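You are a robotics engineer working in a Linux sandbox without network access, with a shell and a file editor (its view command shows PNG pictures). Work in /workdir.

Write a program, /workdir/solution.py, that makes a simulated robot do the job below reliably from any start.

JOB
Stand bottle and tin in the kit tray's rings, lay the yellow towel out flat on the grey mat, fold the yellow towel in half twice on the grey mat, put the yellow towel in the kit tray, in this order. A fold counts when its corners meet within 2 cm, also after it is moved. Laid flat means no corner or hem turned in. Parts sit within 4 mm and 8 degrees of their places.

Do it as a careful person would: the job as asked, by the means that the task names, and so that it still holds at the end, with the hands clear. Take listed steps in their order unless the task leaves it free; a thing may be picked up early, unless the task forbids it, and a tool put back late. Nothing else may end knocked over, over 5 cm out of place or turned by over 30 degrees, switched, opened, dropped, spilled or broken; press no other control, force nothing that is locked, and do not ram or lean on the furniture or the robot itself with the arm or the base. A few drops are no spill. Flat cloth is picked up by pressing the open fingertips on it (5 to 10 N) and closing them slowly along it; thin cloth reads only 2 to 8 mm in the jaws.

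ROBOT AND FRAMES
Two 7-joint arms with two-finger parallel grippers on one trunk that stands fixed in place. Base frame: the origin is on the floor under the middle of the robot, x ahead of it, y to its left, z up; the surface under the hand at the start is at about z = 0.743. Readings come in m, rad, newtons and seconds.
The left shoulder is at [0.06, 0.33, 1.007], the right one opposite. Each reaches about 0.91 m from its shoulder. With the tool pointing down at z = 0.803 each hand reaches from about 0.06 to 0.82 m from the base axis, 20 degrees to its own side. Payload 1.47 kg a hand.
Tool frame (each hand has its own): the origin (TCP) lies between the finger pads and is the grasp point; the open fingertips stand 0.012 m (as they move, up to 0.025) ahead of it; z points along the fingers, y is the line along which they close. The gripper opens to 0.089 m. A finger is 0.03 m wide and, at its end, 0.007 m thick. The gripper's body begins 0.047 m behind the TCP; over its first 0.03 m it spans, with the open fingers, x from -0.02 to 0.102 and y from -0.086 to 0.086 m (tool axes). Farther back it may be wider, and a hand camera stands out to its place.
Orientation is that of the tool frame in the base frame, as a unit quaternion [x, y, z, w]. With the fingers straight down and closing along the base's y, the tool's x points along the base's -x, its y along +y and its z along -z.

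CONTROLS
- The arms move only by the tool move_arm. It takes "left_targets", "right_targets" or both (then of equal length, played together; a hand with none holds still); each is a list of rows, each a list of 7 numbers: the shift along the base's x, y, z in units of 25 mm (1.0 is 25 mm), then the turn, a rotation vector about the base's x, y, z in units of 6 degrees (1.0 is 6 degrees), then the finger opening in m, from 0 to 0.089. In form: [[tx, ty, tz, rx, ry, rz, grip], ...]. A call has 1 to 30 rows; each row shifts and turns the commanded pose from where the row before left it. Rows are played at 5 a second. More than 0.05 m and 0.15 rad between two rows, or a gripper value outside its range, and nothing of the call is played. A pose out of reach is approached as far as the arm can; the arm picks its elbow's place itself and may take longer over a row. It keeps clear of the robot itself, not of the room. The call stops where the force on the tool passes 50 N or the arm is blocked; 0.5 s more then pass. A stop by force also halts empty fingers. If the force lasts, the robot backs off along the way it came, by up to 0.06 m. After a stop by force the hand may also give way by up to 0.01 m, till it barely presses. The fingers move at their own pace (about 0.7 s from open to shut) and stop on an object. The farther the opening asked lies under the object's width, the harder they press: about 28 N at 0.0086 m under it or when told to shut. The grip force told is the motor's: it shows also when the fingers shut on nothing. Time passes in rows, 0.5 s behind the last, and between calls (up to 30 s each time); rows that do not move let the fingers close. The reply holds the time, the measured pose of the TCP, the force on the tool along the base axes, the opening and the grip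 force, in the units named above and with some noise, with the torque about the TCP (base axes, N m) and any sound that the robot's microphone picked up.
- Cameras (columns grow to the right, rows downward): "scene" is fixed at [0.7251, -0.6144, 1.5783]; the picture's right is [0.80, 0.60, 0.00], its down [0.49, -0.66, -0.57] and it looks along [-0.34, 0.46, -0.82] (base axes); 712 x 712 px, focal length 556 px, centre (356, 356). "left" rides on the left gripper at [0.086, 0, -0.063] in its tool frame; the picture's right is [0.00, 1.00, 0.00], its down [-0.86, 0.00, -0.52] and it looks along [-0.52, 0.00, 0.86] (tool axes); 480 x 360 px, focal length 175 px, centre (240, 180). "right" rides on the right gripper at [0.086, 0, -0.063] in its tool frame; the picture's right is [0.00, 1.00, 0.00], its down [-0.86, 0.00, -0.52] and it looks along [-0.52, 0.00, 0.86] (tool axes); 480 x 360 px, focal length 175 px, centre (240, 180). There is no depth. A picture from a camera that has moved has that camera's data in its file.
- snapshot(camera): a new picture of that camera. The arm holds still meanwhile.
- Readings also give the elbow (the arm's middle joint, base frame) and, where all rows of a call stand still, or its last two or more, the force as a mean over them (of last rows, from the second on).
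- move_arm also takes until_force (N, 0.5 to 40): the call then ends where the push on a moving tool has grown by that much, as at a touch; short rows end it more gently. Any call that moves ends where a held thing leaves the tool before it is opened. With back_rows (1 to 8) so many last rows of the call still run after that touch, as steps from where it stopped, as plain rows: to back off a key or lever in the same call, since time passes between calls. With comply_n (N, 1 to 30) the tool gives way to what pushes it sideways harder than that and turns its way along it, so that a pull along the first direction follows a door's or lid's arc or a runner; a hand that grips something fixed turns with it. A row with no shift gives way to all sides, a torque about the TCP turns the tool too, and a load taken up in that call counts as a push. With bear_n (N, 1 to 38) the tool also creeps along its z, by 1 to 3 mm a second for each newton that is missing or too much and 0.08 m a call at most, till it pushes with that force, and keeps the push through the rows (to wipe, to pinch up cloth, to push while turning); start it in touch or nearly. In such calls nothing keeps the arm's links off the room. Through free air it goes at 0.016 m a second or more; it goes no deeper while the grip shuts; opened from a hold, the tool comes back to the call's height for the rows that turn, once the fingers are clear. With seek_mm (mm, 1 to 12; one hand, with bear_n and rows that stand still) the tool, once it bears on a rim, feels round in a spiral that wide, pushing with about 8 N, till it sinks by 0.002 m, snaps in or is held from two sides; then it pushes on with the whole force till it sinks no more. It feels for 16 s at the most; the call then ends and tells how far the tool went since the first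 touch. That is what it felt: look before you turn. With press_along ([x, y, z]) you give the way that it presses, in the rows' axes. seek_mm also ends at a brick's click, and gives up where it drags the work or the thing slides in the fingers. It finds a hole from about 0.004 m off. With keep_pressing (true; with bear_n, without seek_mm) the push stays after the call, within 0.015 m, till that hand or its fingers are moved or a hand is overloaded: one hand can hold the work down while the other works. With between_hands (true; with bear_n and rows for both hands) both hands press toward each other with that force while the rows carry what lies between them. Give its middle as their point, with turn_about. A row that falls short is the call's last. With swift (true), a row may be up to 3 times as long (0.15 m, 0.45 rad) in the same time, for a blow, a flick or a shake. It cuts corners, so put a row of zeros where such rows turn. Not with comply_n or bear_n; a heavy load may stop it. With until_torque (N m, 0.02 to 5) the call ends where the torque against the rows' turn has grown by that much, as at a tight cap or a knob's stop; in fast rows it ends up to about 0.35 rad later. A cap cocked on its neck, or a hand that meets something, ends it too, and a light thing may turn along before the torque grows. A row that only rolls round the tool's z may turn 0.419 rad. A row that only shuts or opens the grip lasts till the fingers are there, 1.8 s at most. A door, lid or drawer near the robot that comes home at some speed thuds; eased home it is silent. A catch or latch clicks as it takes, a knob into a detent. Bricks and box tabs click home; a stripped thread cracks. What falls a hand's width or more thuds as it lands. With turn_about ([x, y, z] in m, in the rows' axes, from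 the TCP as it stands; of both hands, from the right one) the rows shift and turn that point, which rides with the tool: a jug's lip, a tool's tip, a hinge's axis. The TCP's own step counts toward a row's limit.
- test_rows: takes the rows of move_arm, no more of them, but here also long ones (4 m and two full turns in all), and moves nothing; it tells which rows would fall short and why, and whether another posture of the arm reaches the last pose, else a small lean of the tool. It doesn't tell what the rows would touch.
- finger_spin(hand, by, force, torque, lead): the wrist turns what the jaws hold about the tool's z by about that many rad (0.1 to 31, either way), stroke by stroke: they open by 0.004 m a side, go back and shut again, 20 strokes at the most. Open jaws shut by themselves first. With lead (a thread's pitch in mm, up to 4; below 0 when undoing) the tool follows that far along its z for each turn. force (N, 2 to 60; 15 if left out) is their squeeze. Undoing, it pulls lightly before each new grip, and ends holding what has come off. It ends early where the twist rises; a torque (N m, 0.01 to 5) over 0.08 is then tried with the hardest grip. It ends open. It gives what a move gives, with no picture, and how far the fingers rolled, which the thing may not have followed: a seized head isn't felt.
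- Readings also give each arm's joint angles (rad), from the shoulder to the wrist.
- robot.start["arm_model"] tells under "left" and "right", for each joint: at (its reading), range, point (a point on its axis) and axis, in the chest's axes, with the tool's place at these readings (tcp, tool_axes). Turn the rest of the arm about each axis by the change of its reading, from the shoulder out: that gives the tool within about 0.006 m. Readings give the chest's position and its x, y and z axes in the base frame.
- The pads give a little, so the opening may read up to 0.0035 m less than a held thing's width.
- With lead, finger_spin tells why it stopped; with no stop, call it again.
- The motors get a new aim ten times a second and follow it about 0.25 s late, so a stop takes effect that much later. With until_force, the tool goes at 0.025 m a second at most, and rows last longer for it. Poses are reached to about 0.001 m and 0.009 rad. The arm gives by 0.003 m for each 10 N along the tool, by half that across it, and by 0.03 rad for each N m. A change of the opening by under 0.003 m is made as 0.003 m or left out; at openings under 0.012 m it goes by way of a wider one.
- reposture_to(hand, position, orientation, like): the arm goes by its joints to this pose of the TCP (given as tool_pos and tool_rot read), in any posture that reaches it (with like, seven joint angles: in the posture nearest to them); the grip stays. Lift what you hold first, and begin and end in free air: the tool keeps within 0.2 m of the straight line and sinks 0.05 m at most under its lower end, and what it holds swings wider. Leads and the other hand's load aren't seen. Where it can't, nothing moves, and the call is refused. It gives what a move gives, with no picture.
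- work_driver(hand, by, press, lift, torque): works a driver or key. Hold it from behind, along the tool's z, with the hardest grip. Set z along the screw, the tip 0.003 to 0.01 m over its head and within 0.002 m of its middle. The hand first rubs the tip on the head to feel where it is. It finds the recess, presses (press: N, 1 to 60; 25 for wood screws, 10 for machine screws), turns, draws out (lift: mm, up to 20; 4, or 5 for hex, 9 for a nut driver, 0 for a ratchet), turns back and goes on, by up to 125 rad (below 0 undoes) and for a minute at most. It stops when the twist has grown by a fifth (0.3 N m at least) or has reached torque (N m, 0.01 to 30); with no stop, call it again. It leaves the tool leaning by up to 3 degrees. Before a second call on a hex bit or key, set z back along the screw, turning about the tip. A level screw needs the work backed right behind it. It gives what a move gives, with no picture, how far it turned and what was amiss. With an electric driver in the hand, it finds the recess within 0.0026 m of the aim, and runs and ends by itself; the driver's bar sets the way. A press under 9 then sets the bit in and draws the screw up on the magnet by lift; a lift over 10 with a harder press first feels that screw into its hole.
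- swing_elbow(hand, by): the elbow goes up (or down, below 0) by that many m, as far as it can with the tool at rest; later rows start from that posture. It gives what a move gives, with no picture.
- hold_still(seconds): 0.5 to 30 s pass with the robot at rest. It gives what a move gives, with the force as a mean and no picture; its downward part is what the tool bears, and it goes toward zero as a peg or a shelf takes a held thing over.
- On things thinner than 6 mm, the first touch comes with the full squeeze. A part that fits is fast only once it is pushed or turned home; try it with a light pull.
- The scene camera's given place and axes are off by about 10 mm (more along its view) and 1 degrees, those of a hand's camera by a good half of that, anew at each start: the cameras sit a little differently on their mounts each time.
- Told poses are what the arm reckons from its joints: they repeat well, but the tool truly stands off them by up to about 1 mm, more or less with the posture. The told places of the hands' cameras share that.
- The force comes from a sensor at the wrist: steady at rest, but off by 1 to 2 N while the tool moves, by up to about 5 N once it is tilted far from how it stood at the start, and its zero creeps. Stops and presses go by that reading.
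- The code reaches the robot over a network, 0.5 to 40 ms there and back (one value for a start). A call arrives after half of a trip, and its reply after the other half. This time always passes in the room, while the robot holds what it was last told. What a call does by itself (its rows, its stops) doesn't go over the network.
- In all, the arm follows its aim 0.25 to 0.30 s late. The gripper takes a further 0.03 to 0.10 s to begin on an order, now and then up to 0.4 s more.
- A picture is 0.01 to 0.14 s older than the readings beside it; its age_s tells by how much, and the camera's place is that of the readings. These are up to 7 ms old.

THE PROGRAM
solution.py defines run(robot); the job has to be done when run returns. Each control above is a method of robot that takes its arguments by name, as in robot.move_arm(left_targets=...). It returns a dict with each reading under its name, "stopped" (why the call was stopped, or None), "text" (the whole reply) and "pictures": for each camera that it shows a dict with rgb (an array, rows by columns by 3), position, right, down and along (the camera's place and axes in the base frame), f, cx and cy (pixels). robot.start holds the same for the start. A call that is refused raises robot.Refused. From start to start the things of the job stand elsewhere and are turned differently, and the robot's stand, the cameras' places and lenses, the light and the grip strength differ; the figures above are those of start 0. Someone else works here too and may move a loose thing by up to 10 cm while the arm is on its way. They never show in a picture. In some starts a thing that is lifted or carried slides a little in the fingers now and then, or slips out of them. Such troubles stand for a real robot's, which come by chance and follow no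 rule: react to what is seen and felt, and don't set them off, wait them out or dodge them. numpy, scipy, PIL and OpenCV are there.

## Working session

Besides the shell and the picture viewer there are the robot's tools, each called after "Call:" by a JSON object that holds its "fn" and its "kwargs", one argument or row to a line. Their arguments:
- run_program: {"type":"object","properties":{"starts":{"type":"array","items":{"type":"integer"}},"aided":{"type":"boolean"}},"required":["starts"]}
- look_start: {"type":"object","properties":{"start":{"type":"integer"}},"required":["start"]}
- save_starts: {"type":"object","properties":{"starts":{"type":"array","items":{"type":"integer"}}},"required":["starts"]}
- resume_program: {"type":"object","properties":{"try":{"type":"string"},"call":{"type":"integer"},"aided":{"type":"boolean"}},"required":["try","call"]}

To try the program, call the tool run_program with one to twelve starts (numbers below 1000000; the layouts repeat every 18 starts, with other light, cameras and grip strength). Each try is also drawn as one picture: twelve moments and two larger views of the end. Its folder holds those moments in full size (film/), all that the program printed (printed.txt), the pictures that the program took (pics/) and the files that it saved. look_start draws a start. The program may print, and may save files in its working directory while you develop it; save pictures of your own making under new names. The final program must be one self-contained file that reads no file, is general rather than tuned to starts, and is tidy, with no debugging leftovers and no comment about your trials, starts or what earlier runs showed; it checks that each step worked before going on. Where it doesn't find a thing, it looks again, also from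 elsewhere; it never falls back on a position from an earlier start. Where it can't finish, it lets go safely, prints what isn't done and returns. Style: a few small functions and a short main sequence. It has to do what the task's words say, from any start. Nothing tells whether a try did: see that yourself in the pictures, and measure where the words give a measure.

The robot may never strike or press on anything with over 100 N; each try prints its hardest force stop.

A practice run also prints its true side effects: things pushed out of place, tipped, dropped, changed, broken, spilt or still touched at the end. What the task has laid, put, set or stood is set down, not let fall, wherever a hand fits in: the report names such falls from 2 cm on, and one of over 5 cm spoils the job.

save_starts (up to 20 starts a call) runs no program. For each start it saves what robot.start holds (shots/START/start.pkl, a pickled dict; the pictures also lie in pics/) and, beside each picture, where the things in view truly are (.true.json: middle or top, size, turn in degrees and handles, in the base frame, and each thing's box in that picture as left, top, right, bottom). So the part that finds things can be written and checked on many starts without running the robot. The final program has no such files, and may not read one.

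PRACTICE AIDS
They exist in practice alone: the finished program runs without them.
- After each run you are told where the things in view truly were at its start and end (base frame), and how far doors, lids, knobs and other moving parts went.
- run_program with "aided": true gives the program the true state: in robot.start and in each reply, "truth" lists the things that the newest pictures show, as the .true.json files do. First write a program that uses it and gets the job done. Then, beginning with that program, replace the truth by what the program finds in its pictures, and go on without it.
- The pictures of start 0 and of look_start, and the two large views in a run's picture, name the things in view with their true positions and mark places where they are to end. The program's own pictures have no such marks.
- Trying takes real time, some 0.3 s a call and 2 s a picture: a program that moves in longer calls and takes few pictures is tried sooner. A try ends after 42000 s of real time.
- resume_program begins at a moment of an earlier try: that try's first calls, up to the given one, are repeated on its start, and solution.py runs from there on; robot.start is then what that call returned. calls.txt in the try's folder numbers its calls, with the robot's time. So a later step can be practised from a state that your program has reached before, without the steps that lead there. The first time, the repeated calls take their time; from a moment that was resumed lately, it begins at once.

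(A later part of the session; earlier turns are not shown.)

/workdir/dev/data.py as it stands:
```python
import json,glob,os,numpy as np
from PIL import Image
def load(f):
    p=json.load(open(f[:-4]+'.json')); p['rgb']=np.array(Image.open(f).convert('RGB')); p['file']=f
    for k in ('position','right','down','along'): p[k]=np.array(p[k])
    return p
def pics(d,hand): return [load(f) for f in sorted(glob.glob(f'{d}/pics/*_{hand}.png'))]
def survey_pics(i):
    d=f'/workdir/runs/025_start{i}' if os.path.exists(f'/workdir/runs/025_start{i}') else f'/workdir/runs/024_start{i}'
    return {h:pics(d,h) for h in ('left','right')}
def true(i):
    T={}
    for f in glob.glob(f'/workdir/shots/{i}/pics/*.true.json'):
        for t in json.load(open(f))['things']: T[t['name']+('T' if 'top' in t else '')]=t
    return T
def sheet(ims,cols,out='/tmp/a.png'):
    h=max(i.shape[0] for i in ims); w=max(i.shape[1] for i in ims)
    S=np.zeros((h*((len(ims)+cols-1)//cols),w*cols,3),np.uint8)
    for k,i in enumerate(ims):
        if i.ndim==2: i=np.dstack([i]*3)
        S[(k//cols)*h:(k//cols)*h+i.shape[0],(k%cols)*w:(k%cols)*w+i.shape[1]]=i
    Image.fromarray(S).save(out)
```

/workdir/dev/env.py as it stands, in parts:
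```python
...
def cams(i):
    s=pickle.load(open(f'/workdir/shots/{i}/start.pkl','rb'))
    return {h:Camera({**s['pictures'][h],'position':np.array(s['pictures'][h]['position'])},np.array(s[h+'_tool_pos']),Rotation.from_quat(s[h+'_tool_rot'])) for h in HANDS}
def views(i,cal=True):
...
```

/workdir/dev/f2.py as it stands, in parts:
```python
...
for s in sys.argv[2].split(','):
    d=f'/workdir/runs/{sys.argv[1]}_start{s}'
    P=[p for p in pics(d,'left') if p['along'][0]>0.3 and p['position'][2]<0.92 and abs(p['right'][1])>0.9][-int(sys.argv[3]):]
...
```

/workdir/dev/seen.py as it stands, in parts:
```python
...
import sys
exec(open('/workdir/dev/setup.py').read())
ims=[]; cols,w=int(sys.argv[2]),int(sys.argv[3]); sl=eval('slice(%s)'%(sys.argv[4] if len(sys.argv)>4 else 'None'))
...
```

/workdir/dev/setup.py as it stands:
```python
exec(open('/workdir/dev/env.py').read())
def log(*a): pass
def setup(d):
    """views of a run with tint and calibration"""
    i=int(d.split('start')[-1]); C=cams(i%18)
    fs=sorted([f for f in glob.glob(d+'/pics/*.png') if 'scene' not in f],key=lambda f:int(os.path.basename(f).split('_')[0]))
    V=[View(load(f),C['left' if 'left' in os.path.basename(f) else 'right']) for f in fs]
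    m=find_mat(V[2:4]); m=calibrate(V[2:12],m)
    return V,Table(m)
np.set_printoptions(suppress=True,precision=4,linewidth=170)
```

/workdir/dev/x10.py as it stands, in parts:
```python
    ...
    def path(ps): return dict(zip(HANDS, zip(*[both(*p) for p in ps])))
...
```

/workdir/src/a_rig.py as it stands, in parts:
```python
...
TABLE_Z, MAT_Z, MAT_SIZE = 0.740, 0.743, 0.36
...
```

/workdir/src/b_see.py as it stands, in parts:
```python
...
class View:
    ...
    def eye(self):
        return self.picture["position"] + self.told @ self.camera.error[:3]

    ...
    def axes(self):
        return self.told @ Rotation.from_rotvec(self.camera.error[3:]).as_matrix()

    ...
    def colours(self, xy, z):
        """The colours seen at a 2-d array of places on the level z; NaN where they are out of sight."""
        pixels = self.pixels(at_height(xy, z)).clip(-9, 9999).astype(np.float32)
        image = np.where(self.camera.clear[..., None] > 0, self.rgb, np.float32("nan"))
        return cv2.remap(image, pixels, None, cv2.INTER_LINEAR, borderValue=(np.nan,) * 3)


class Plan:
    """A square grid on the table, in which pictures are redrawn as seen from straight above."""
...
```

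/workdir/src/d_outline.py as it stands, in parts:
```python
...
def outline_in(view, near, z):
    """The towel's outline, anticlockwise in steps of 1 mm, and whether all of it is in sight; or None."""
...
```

View /tmp/a.png

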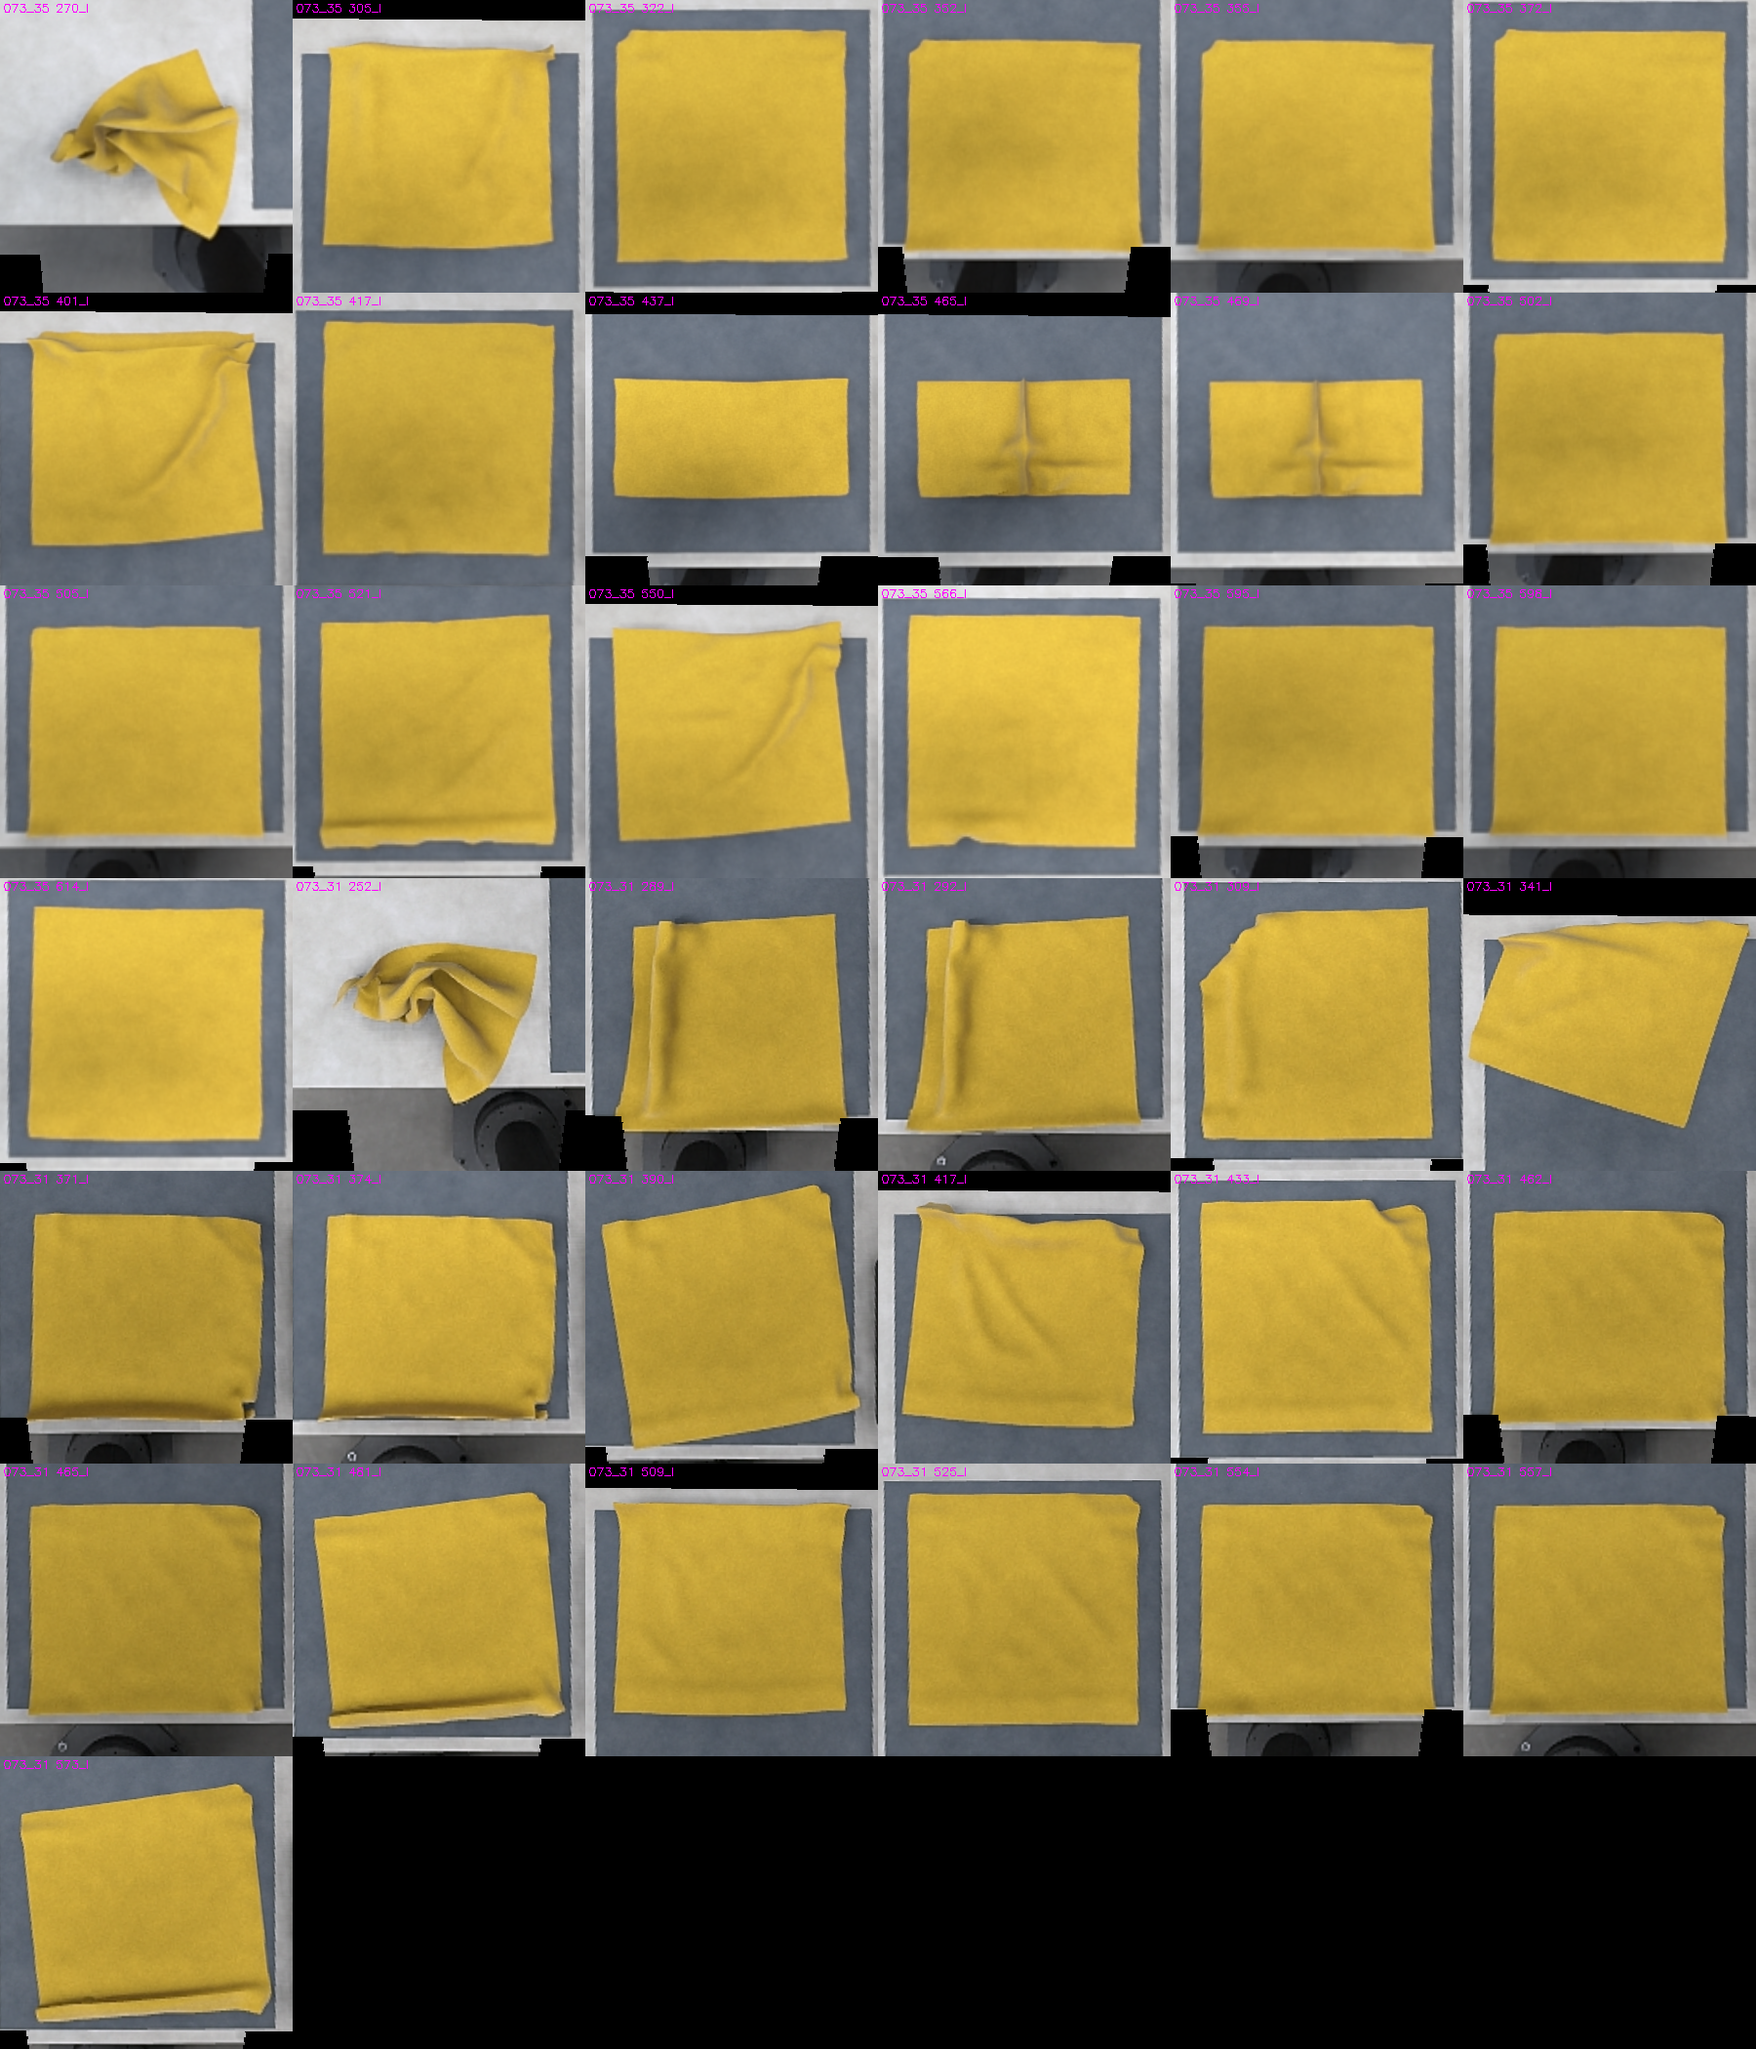

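```bash
cd /workdir; for s in 18 20 21 23 28 34; do echo == $s; grep -h "^mat" runs/073_start$s/log.txt; grep -B3 -A4 "===== drag_to_tray" runs/073_start$s/log.txt | grep "RESULT\|nip\|tray "; done; cat dev/env.py; cat > dev/nip.py <<'E'
"""nip.py run starts: pictures round the nip"""
import sys,re
exec(open('/workdir/dev/setup.py').read())
ims=[]
for s in sys.argv[2].split(','):
    d=f'/workdir/runs/{sys.argv[1]}_start{s}'; V,T=setup(d)
    idx=[i for i,v in enumerate(V) if i>12 and 'right' in v.picture['file'] and v.picture['position'][2]<0.85 and abs(v.picture['right'][0])>0.9 and v.picture['along'][1]<-0.2 and abs(v.eye[1]-T.middle[1]+0.0)<0.06 and abs(v.eye[0]-T.middle[0])<0.12]
    for i in idx:
        tops=[j for j in range(len(V)) if V[j].eye[2]>1.0 and abs(V[j].axes[2,2]+np.cos(np.radians(16.2)))<0.01]
        def top(j):
            v=V[j]; line,_=outline_in(v,v.eye[:2],MAT_Z); c=(line.min(0)+line.max(0))/2; pl=Plan(c,0.22,0.22/340*0.9999)
            return np.nan_to_num(v.colours(pl.xy,MAT_Z+.004))[::-1,::-1].clip(0,255).astype(np.uint8)[:340,:340].copy()
        def near(j): return cv2.resize(V[j].picture['rgb'][90:330,120:360],(340,340),interpolation=cv2.INTER_CUBIC)
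        row=[top(max(j for j in tops if j<i-2)),near(i-1),near(i),top(min(j for j in tops if j>i))]
        cv2.putText(row[0],s+' '+os.path.basename(V[i].picture['file'])[:3],(3,14),0,0.5,(255,0,255)); ims+=row
sheet(ims,4)
E
python3 dev/nip.py 073 18,23,20,28,34
```

```text
== 18
mat [.3949 -.0957] -.0947 [[.348 -.413 .744] -90.0]
@ RESULT 443.7 [[.339 -.059 .747] [.34 -.066 .744] [.344 -.06 .744] [.342 -.057 .746]] .26 .759 10:7 20:5 21:7 30:3 31:9 32:4
tray [.3452 -.4116 .] [[.344 -.411 .744] -90.0]
nip .0065 [.413 -.1887 .7711]
@ RESULT 467.5 [[.273 -.33 .748] [.276 -.332 .745] [.278 -.331 .746] [.275 -.327 .747]] .26 .759 10:4 20:5 21:2 30:3 31:5 32:5
== 20
mat [.546 .0066] .3519 [[.498 -.313 .744] -90.0]
@ RESULT 598.4 [[.44 .04 .746] [.438 .025 .744] [.437 .034 .744] [.438 .038 .746]] .26 .761 10:15 20:7 21:9 30:2 31:13 32:4
tray [.5007 -.3124 .] [[.498 -.313 .744] -90.0]
nip .008 [.5135 -.0842 .7726]
@ RESULT 621.2 [[.416 -.249 .745] [.428 -.233 .745] [.428 -.23 .746] [.428 -.228 .749]] .27 .765 10:19 20:22 21:3 30:24 31:6 32:3
== 21
mat [.5945 -.1447] .0292 [[.548 -.463 .744] -90.0]
@ RESULT 778.5 [[.486 -.123 .744] [.487 -.113 .744] [.487 -.112 .749] [.49 -.113 .75]] .26 .758 10:10 20:12 21:5 30:12 31:6 32:3
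tray [.549 -.4609 .] [[.548 -.463 .744] -90.0]
nip .0043 [.559 -.237 .7699]
@ RESULT 801.4 [[.473 -.389 .745] [.475 -.381 .745] [.474 -.379 .749] [.478 -.38 .75]] .27 .759 10:8 20:10 21:4 30:11 31:5 32:4
== 23
mat [.394 -.095] .0041 [[.348 -.413 .744] -90.0]
@ RESULT 629.1 [[.33 -.061 .751] [.334 -.07 .744] [.333 -.066 .745] [.331 -.06 .749]] .26 .762 10:12 20:8 21:4 30:2 31:11 32:7
tray [.3408 -.4106 .] [[.342 -.411 .744] -91.0]
nip .0069 [.4055 -.1881 .7714]
@ RESULT 652.6 [[.268 -.328 .751] [.275 -.33 .745] [.274 -.327 .747] [.271 -.325 .75]] .27 .76 10:9 20:7 21:3 30:4 31:8 32:4
== 28
mat [.5445 -.0448] -.0626 [[.498 -.363 .744] -90.0]
@ RESULT 379.3 [[.436 -.009 .748] [.439 -.018 .744] [.438 -.011 .745] [.438 -.009 .746]] .26 .758 10:10 20:4 21:7 30:2 31:9 32:2
tray [.4981 -.3632 .] [[.498 -.363 .744] -90.0]
nip .008 [.51 -.1351 .7717]
@ RESULT 402.8 [[.411 -.298 .746] [.423 -.287 .745] [.424 -.28 .746] [.422 -.281 .749]] .28 .766 10:16 20:22 21:7 30:20 31:7 32:3
== 34
mat [.4449 -.0446] -.011 [[.398 -.363 .744] -90.0]
@ RESULT 697.5 [[.333 -.01 .746] [.336 -.012 .748] [.334 -.02 .744] [.335 -.013 .744]] .25 .76 10:4 20:10 21:9 30:4 31:4 32:7
tray [.3902 -.361 .] [[.389 -.362 .744] -90.0]
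nip .0077 [.4076 -.1349 .7719]
@ RESULT 721.2 [[.318 -.276 .749] [.34 -.279 .75] [.315 -.286 .745] [.316 -.28 .745]] .26 .768 10:22 20:11 21:26 30:6 31:24 32:6
import sys,glob,pickle,os; sys.path.insert(0,'/workdir/dev')
from data import *
exec("".join(open(f).read() for f in sorted(glob.glob('/workdir/src/[a-y]_*.py'))))
def cams(i):
    s=pickle.load(open(f'/workdir/shots/{i}/start.pkl','rb'))
    return {h:Camera({**s['pictures'][h],'position':np.array(s['pictures'][h]['position'])},np.array(s[h+'_tool_pos']),Rotation.from_quat(s[h+'_tool_rot'])) for h in HANDS}
def views(i,cal=True):
    C=cams(i); S=survey_pics(i); V={h:[View(p,C[h]) for p in S[h]] for h in HANDS}
    m=find_mat([V[h][1] for h in HANDS])
    if cal: m=calibrate([v for h in HANDS for v in V[h][1:5]],m)
    return V,mTraceback (most recent call last):
  File "/workdir/dev/nip.py", line 16, in <module>
    sheet(ims,4)
    ~~~~~^^^^^^^
  File "/workdir/dev/data.py", line 17, in sheet
    h=max(i.shape[0] for i in ims); w=max(i.shape[1] for i in ims)
ValueError: max() iterable argument is empty
```

View /tmp/a.png

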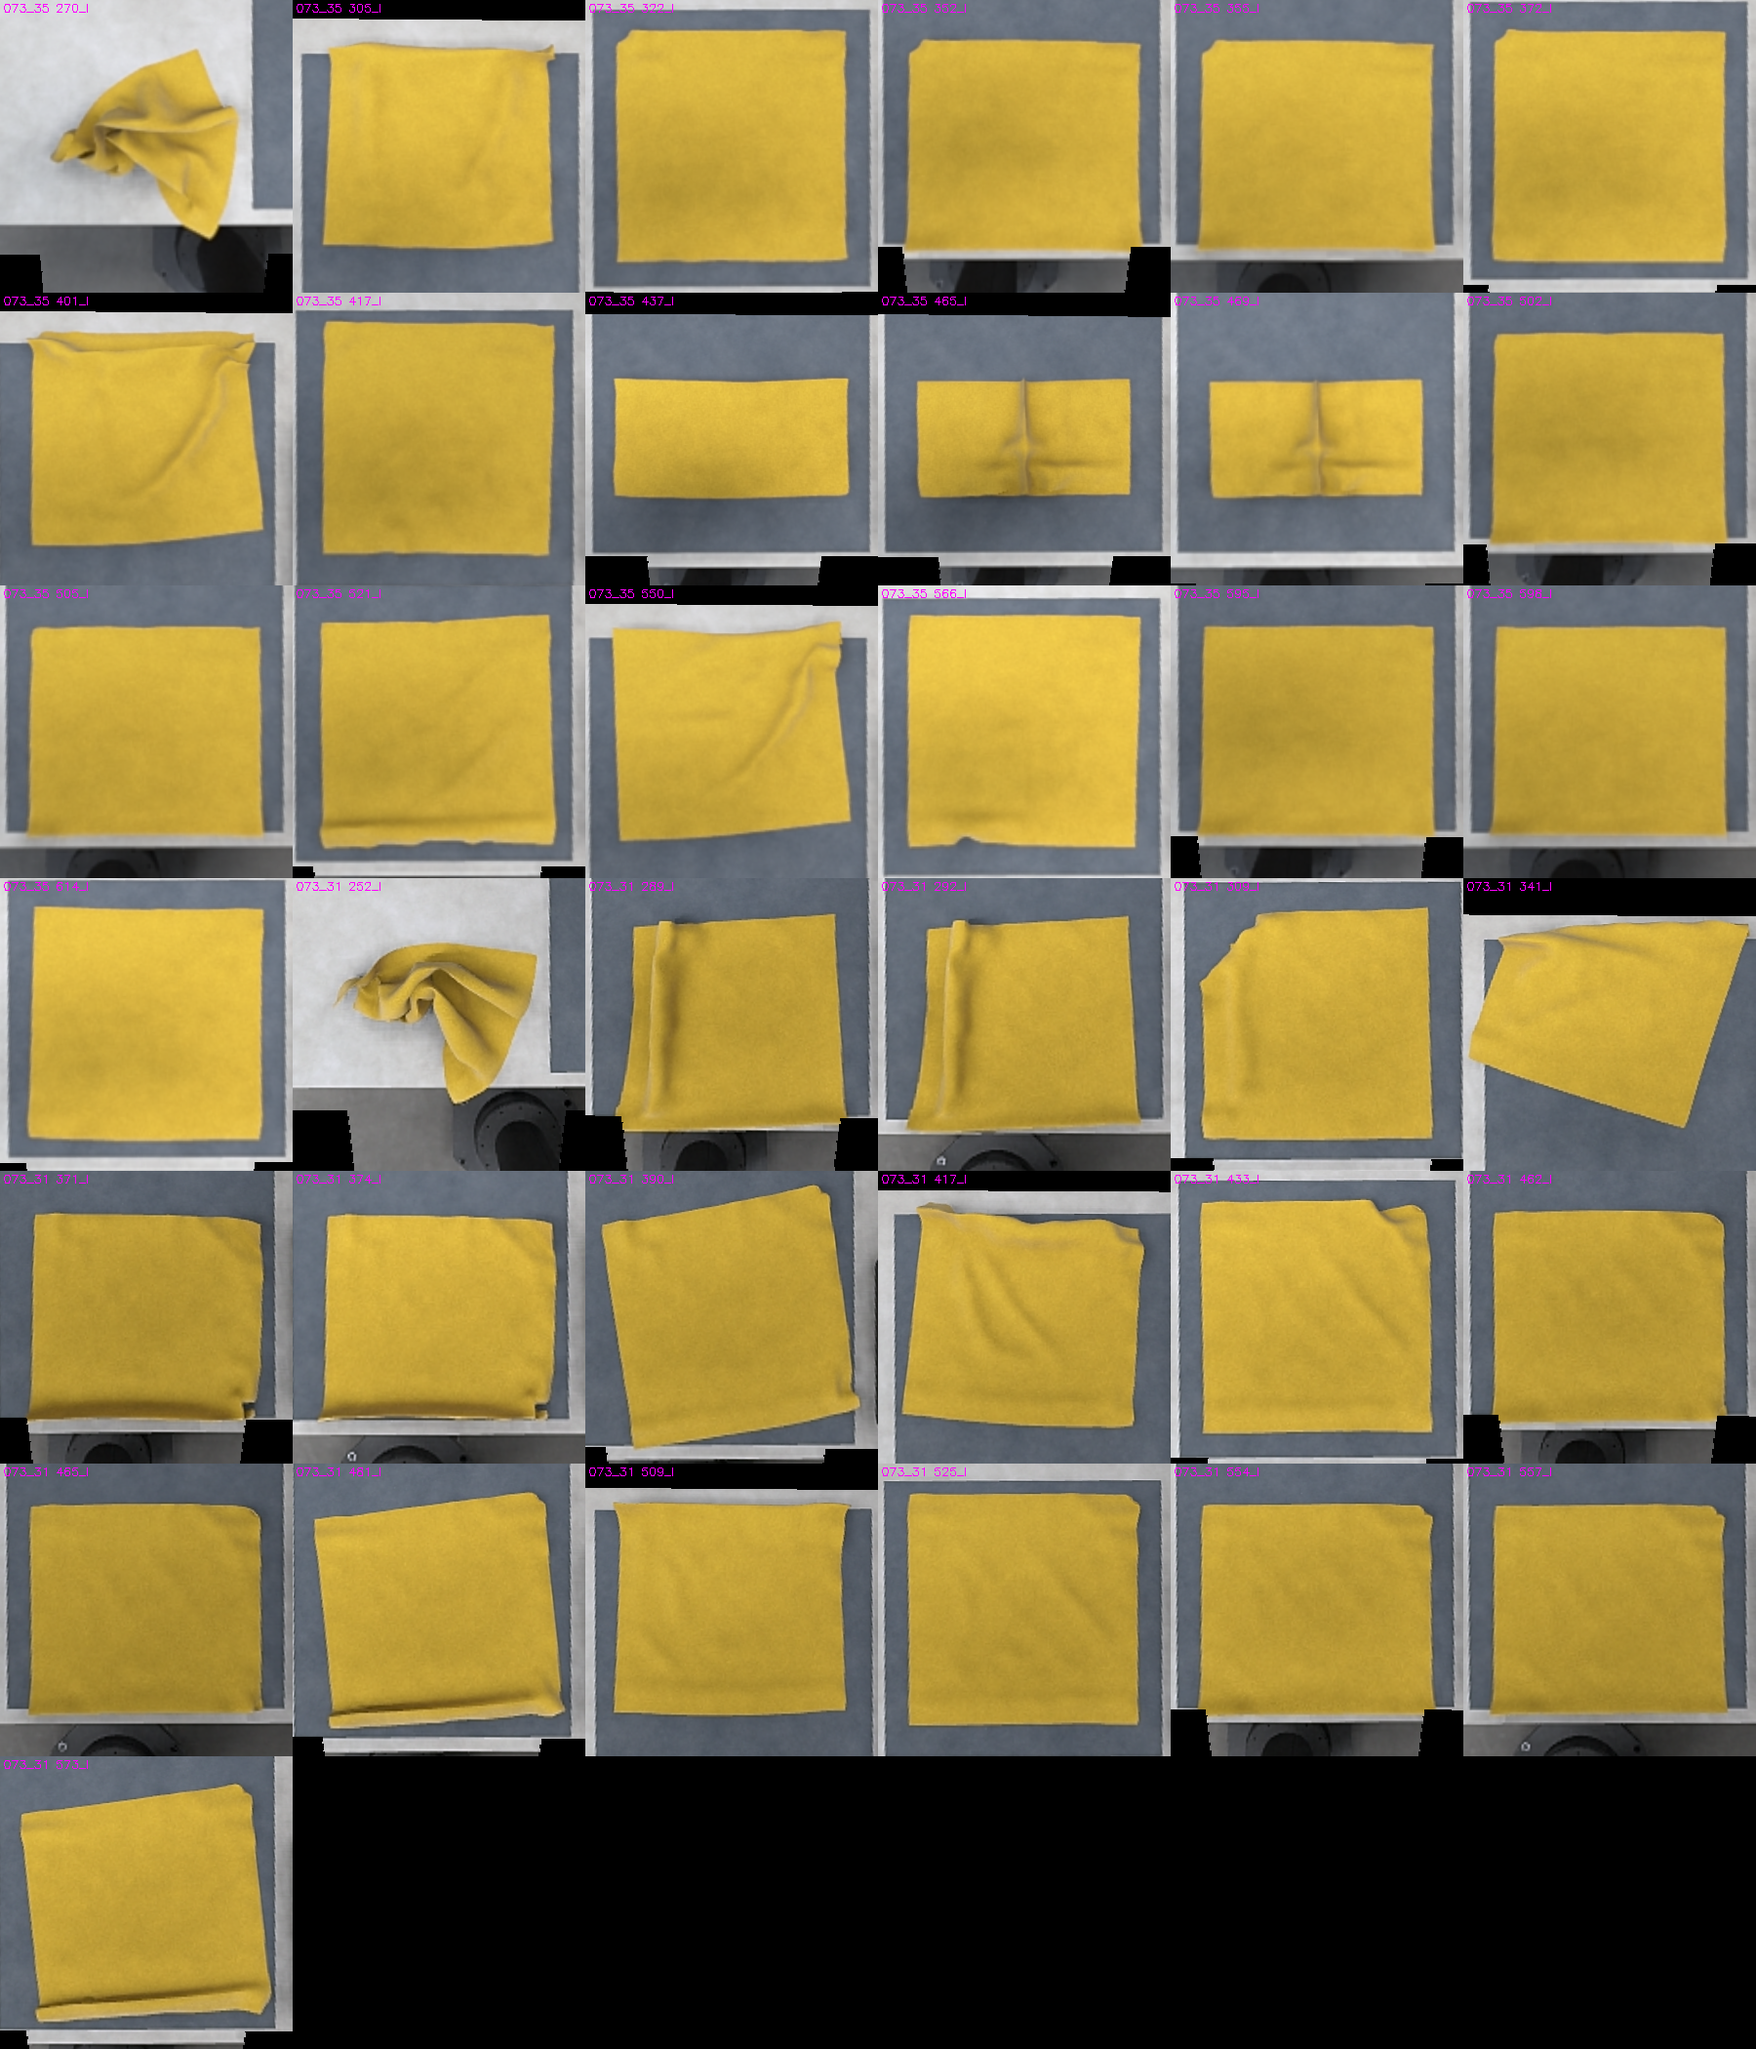

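```bash
cd /workdir; python3 - <<'E'
import re
s=open('dev/nip.py').read()
s=re.sub(r"idx=\[.*\n", "idx=[i for i,v in enumerate(V) if i>14 and 'right' in v.picture['file'] and 'right' in V[i-1].picture['file'] and 'right' in V[i-2].picture['file'] and v.picture['position'][2]<0.86 and V[i-1].picture['position'][2]<0.93 and abs(v.picture['right'][1])>0.9 and abs(v.eye[1]-T.middle[1]+0.09)<0.03]\n", s, 1)
open('dev/nip.py','w').write(s)
E
rm /tmp/a.png; python3 dev/nip.py 073 18,23,20,28,34 && echo ok
```

```text
ok<stdin>:3: DeprecationWarning: 'count' is passed as positional argument
```

View /tmp/a.png

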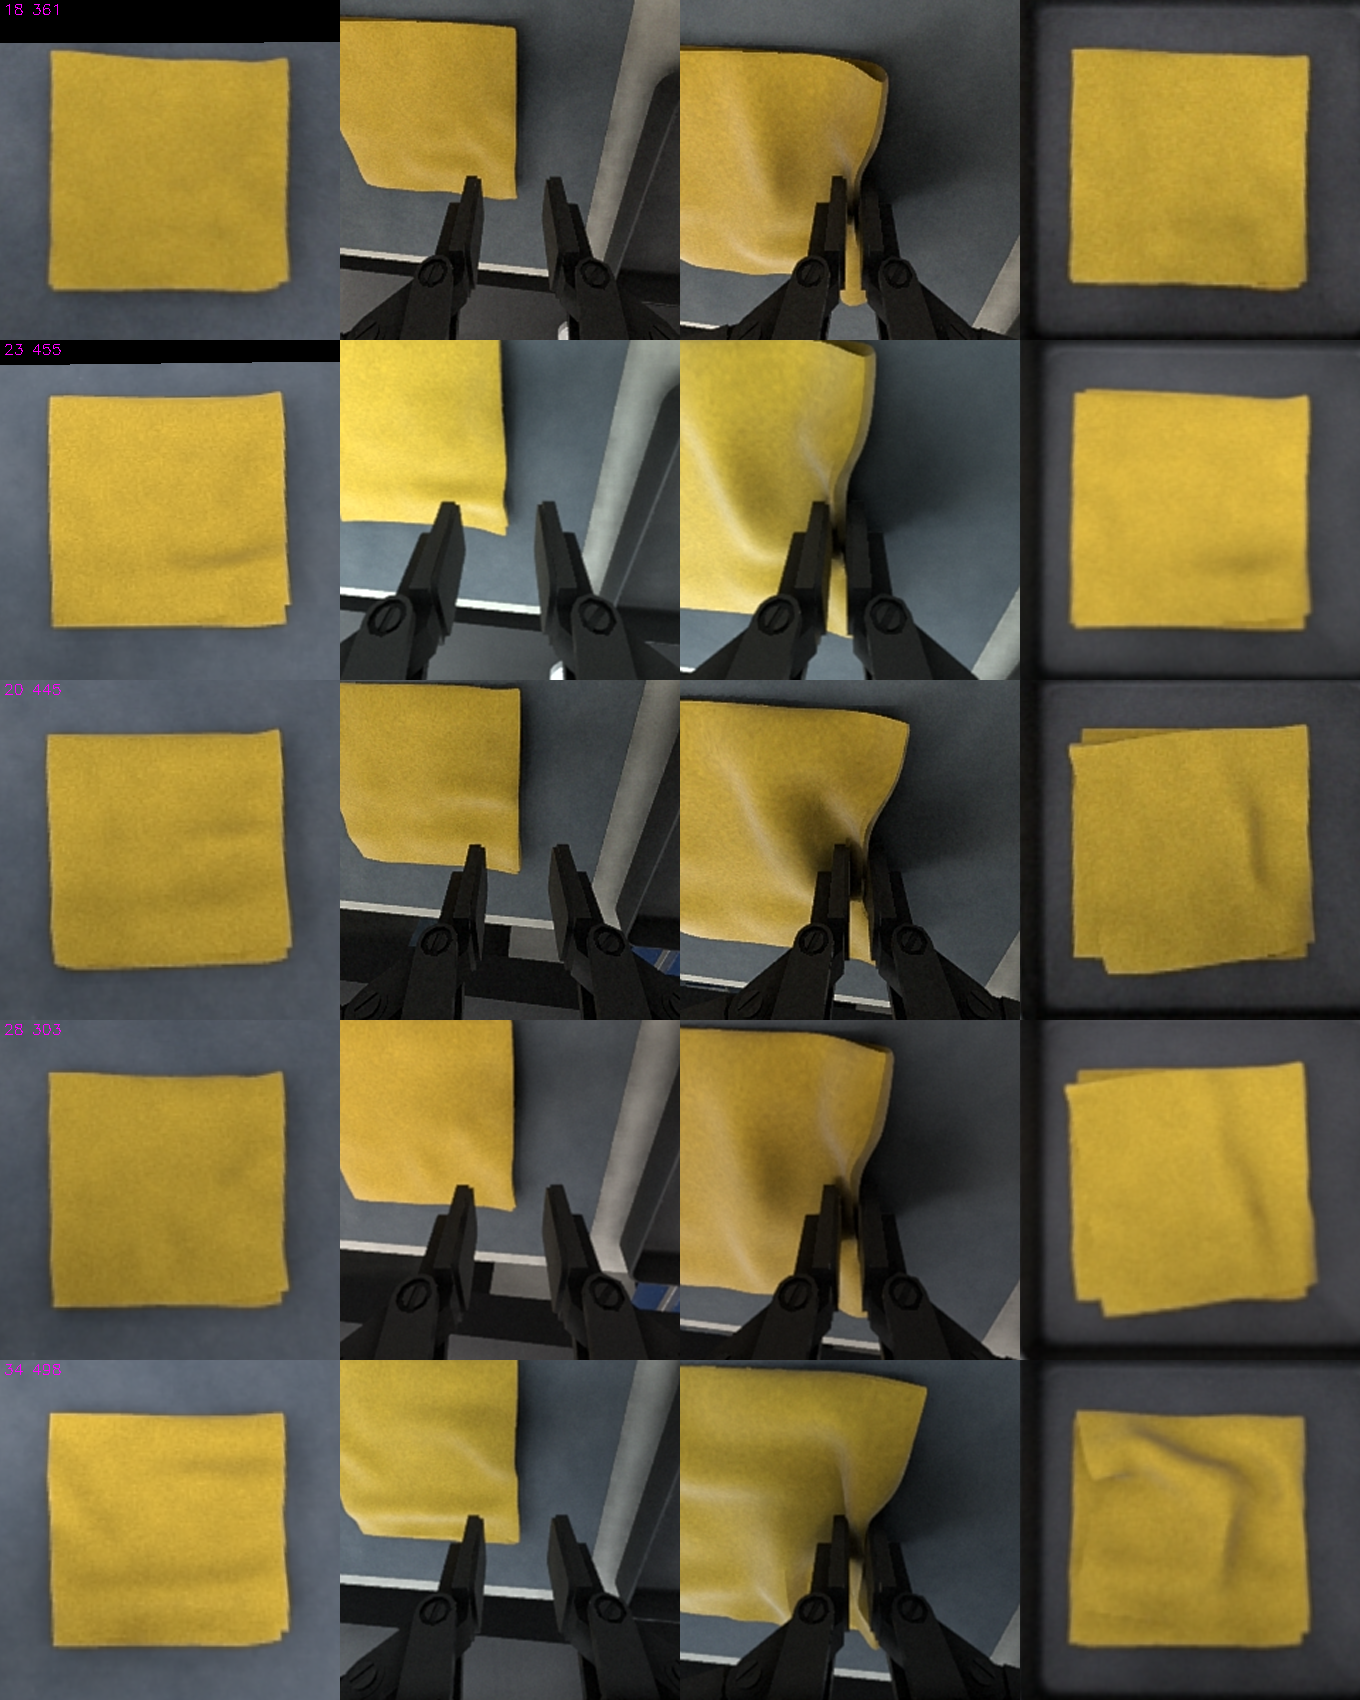

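```bash
cd /workdir; ls dev runs | head -150 | tr '\n' ' '; grep -l "^nip" runs/*/log.txt | while read f; do echo -n "$(dirname $f | xargs basename) "; grep -h -A3 "^nip" $f | grep "^nip\|RESULT" | sed -E 's/\[\[.*\]\]//; s/@ RESULT [0-9.]+//' | tr '\n' ' ' | cut -c1-150; grep -h -o "^OPT.*" $f | cut -c1-140 | tr -d "'" ; done | tail -70
```

```text
dev: base.py both.py data.py dbg.py e1.py e10.py e11.py e2.py e3.py e4.py e5.py e6.py e7.py e8.py e9.py env.py ex.py f2.py final.py kn.py known.py last.py last.sh lg.sh looks.py m1.py m2.py m3.py m4.py mk.sh mock.py mx.sh nip.py old_e_towel.py p1.py p2.py p3.py plan.py s1.py seen.py setup.py sheet.py sl.sh src_0628 t_mock.py t_things.py x1.py x10.py x11.py x12.py x13.py x14.py x15.py x16.py x17.py x18.py x19.py x2.py x20.py x21.py x22.py x3.py x4.py x5.py x6.py x7.py x8.py x9.py xa.py y1.py y2.py y3.py y4.py y5.py y6.py zoom.py  runs: 002_start5 003_start0 004_start0 005_start0 006_start0 007_start0 008_start0 009_start0 010_start0 011_start0 012_start0 013_start0 014_start0 015_start0 016_start0 017_start0 018_start0 019_start0 020_start0 021_start0 022_start0 023_start0 024_start0 024_start1 024_start2 024_start3 024_start4 024_start5 024_start6 024_start7 024_start8 025_start10 025_start11 025_start12 025_start13 025_start14 025_start15 025_start16 025_start17 025_start3 025_start7 025_start9 026_start0 026_start13 026_start3 027_start0 028_start0 029_start0 030_start0 031_start0 032_start0 033_start0 034_start0 035_start0 036_start0 037_start0 038_start0 039_start0 040_start0 041_start0 042_start0 043_start0 044_start0 045_start0 046_start0 047_start0 047_start2 047_start3 047_start7 048_start0 049_start0 057_start1 nip .002   .3 .773 10:49 20:54 21:35 30:59 31:37 32:6 
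OPT {bite: 0.02}
057_start3 nip .002   .36 .796 10:52 30:92 32:49 
OPT {bite: 0.02}
057_start7 nip .002   .37 .794 10:29 32:97 
OPT {bite: 0.02}
066_start3 nip . [.5397 -.2294 .7698] 
OPT 0 {sp: -0.002, rl: 10, drag: 0.009, g: 0.034, bite: 0.022, roll: 10, push: 3} 13:23:20
067_start3 nip .0025 [.5397 -.2245 .7705] 
OPT 1 {bite: 0.032, roll: 8, drag: 0.007} 13:30:05
071_start0 nip .0065 [.41 -.1716 .7724] 
OPT {taut: 0, run1: 0.18, g: 0.034, drag: 0.008, land: 0.18, miss: 0, topple: 0, script: xcydLI, mode: pin, bite: 0.
071_start3 nip .0067 [.5624 -.221 .7724] 
OPT {taut: 1, run1: 0.18, g: 0.034, drag: 0.008, land: 0.18, miss: 0, topple: 0, script: Kxcyd, mode: pin, bite: 0.0
071_start4 nip .0004 [.5164 -.169 .7734] 
OPT {taut: 0, run1: 0.18, g: 0.034, drag: 0.008, land: 0.1, miss: 0, topple: 0, script: KLIyd, mode: nip, bite: 0.01
071_start8 nip .0023 [.4086 -.1268 .7742] 
OPT {taut: 1, run1: 0.18, g: 0.034, drag: 0.008, land: 0.1, miss: 0, topple: 0, script: KLIyd, mode: walk, bite: 0.0
071_start9 nip .0025 [.4863 .1706 .7737] 
OPT {taut: 0, run1: 0.18, g: 0.034, drag: 0.008, land: 0.18, miss: 0, topple: 0, script: Kxcyd, mode: walk, bite: 0.
073_start18 nip .0065 [.413 -.1887 .7711]   .26 .759 10:4 20:5 21:2 30:3 31:5 32:5 
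073_start20 nip .008 [.5135 -.0842 .7726]   .27 .765 10:19 20:22 21:3 30:24 31:6 32:3 
073_start21 nip .0043 [.559 -.237 .7699]   .27 .759 10:8 20:10 21:4 30:11 31:5 32:4 
073_start23 nip .0069 [.4055 -.1881 .7714]   .27 .76 10:9 20:7 21:3 30:4 31:8 32:4 
073_start28 nip .008 [.51 -.1351 .7717]   .28 .766 10:16 20:22 21:7 30:20 31:7 32:3 
073_start34 nip .0077 [.4076 -.1349 .7719]   .26 .768 10:22 20:11 21:26 30:6 31:24 32:6 
```

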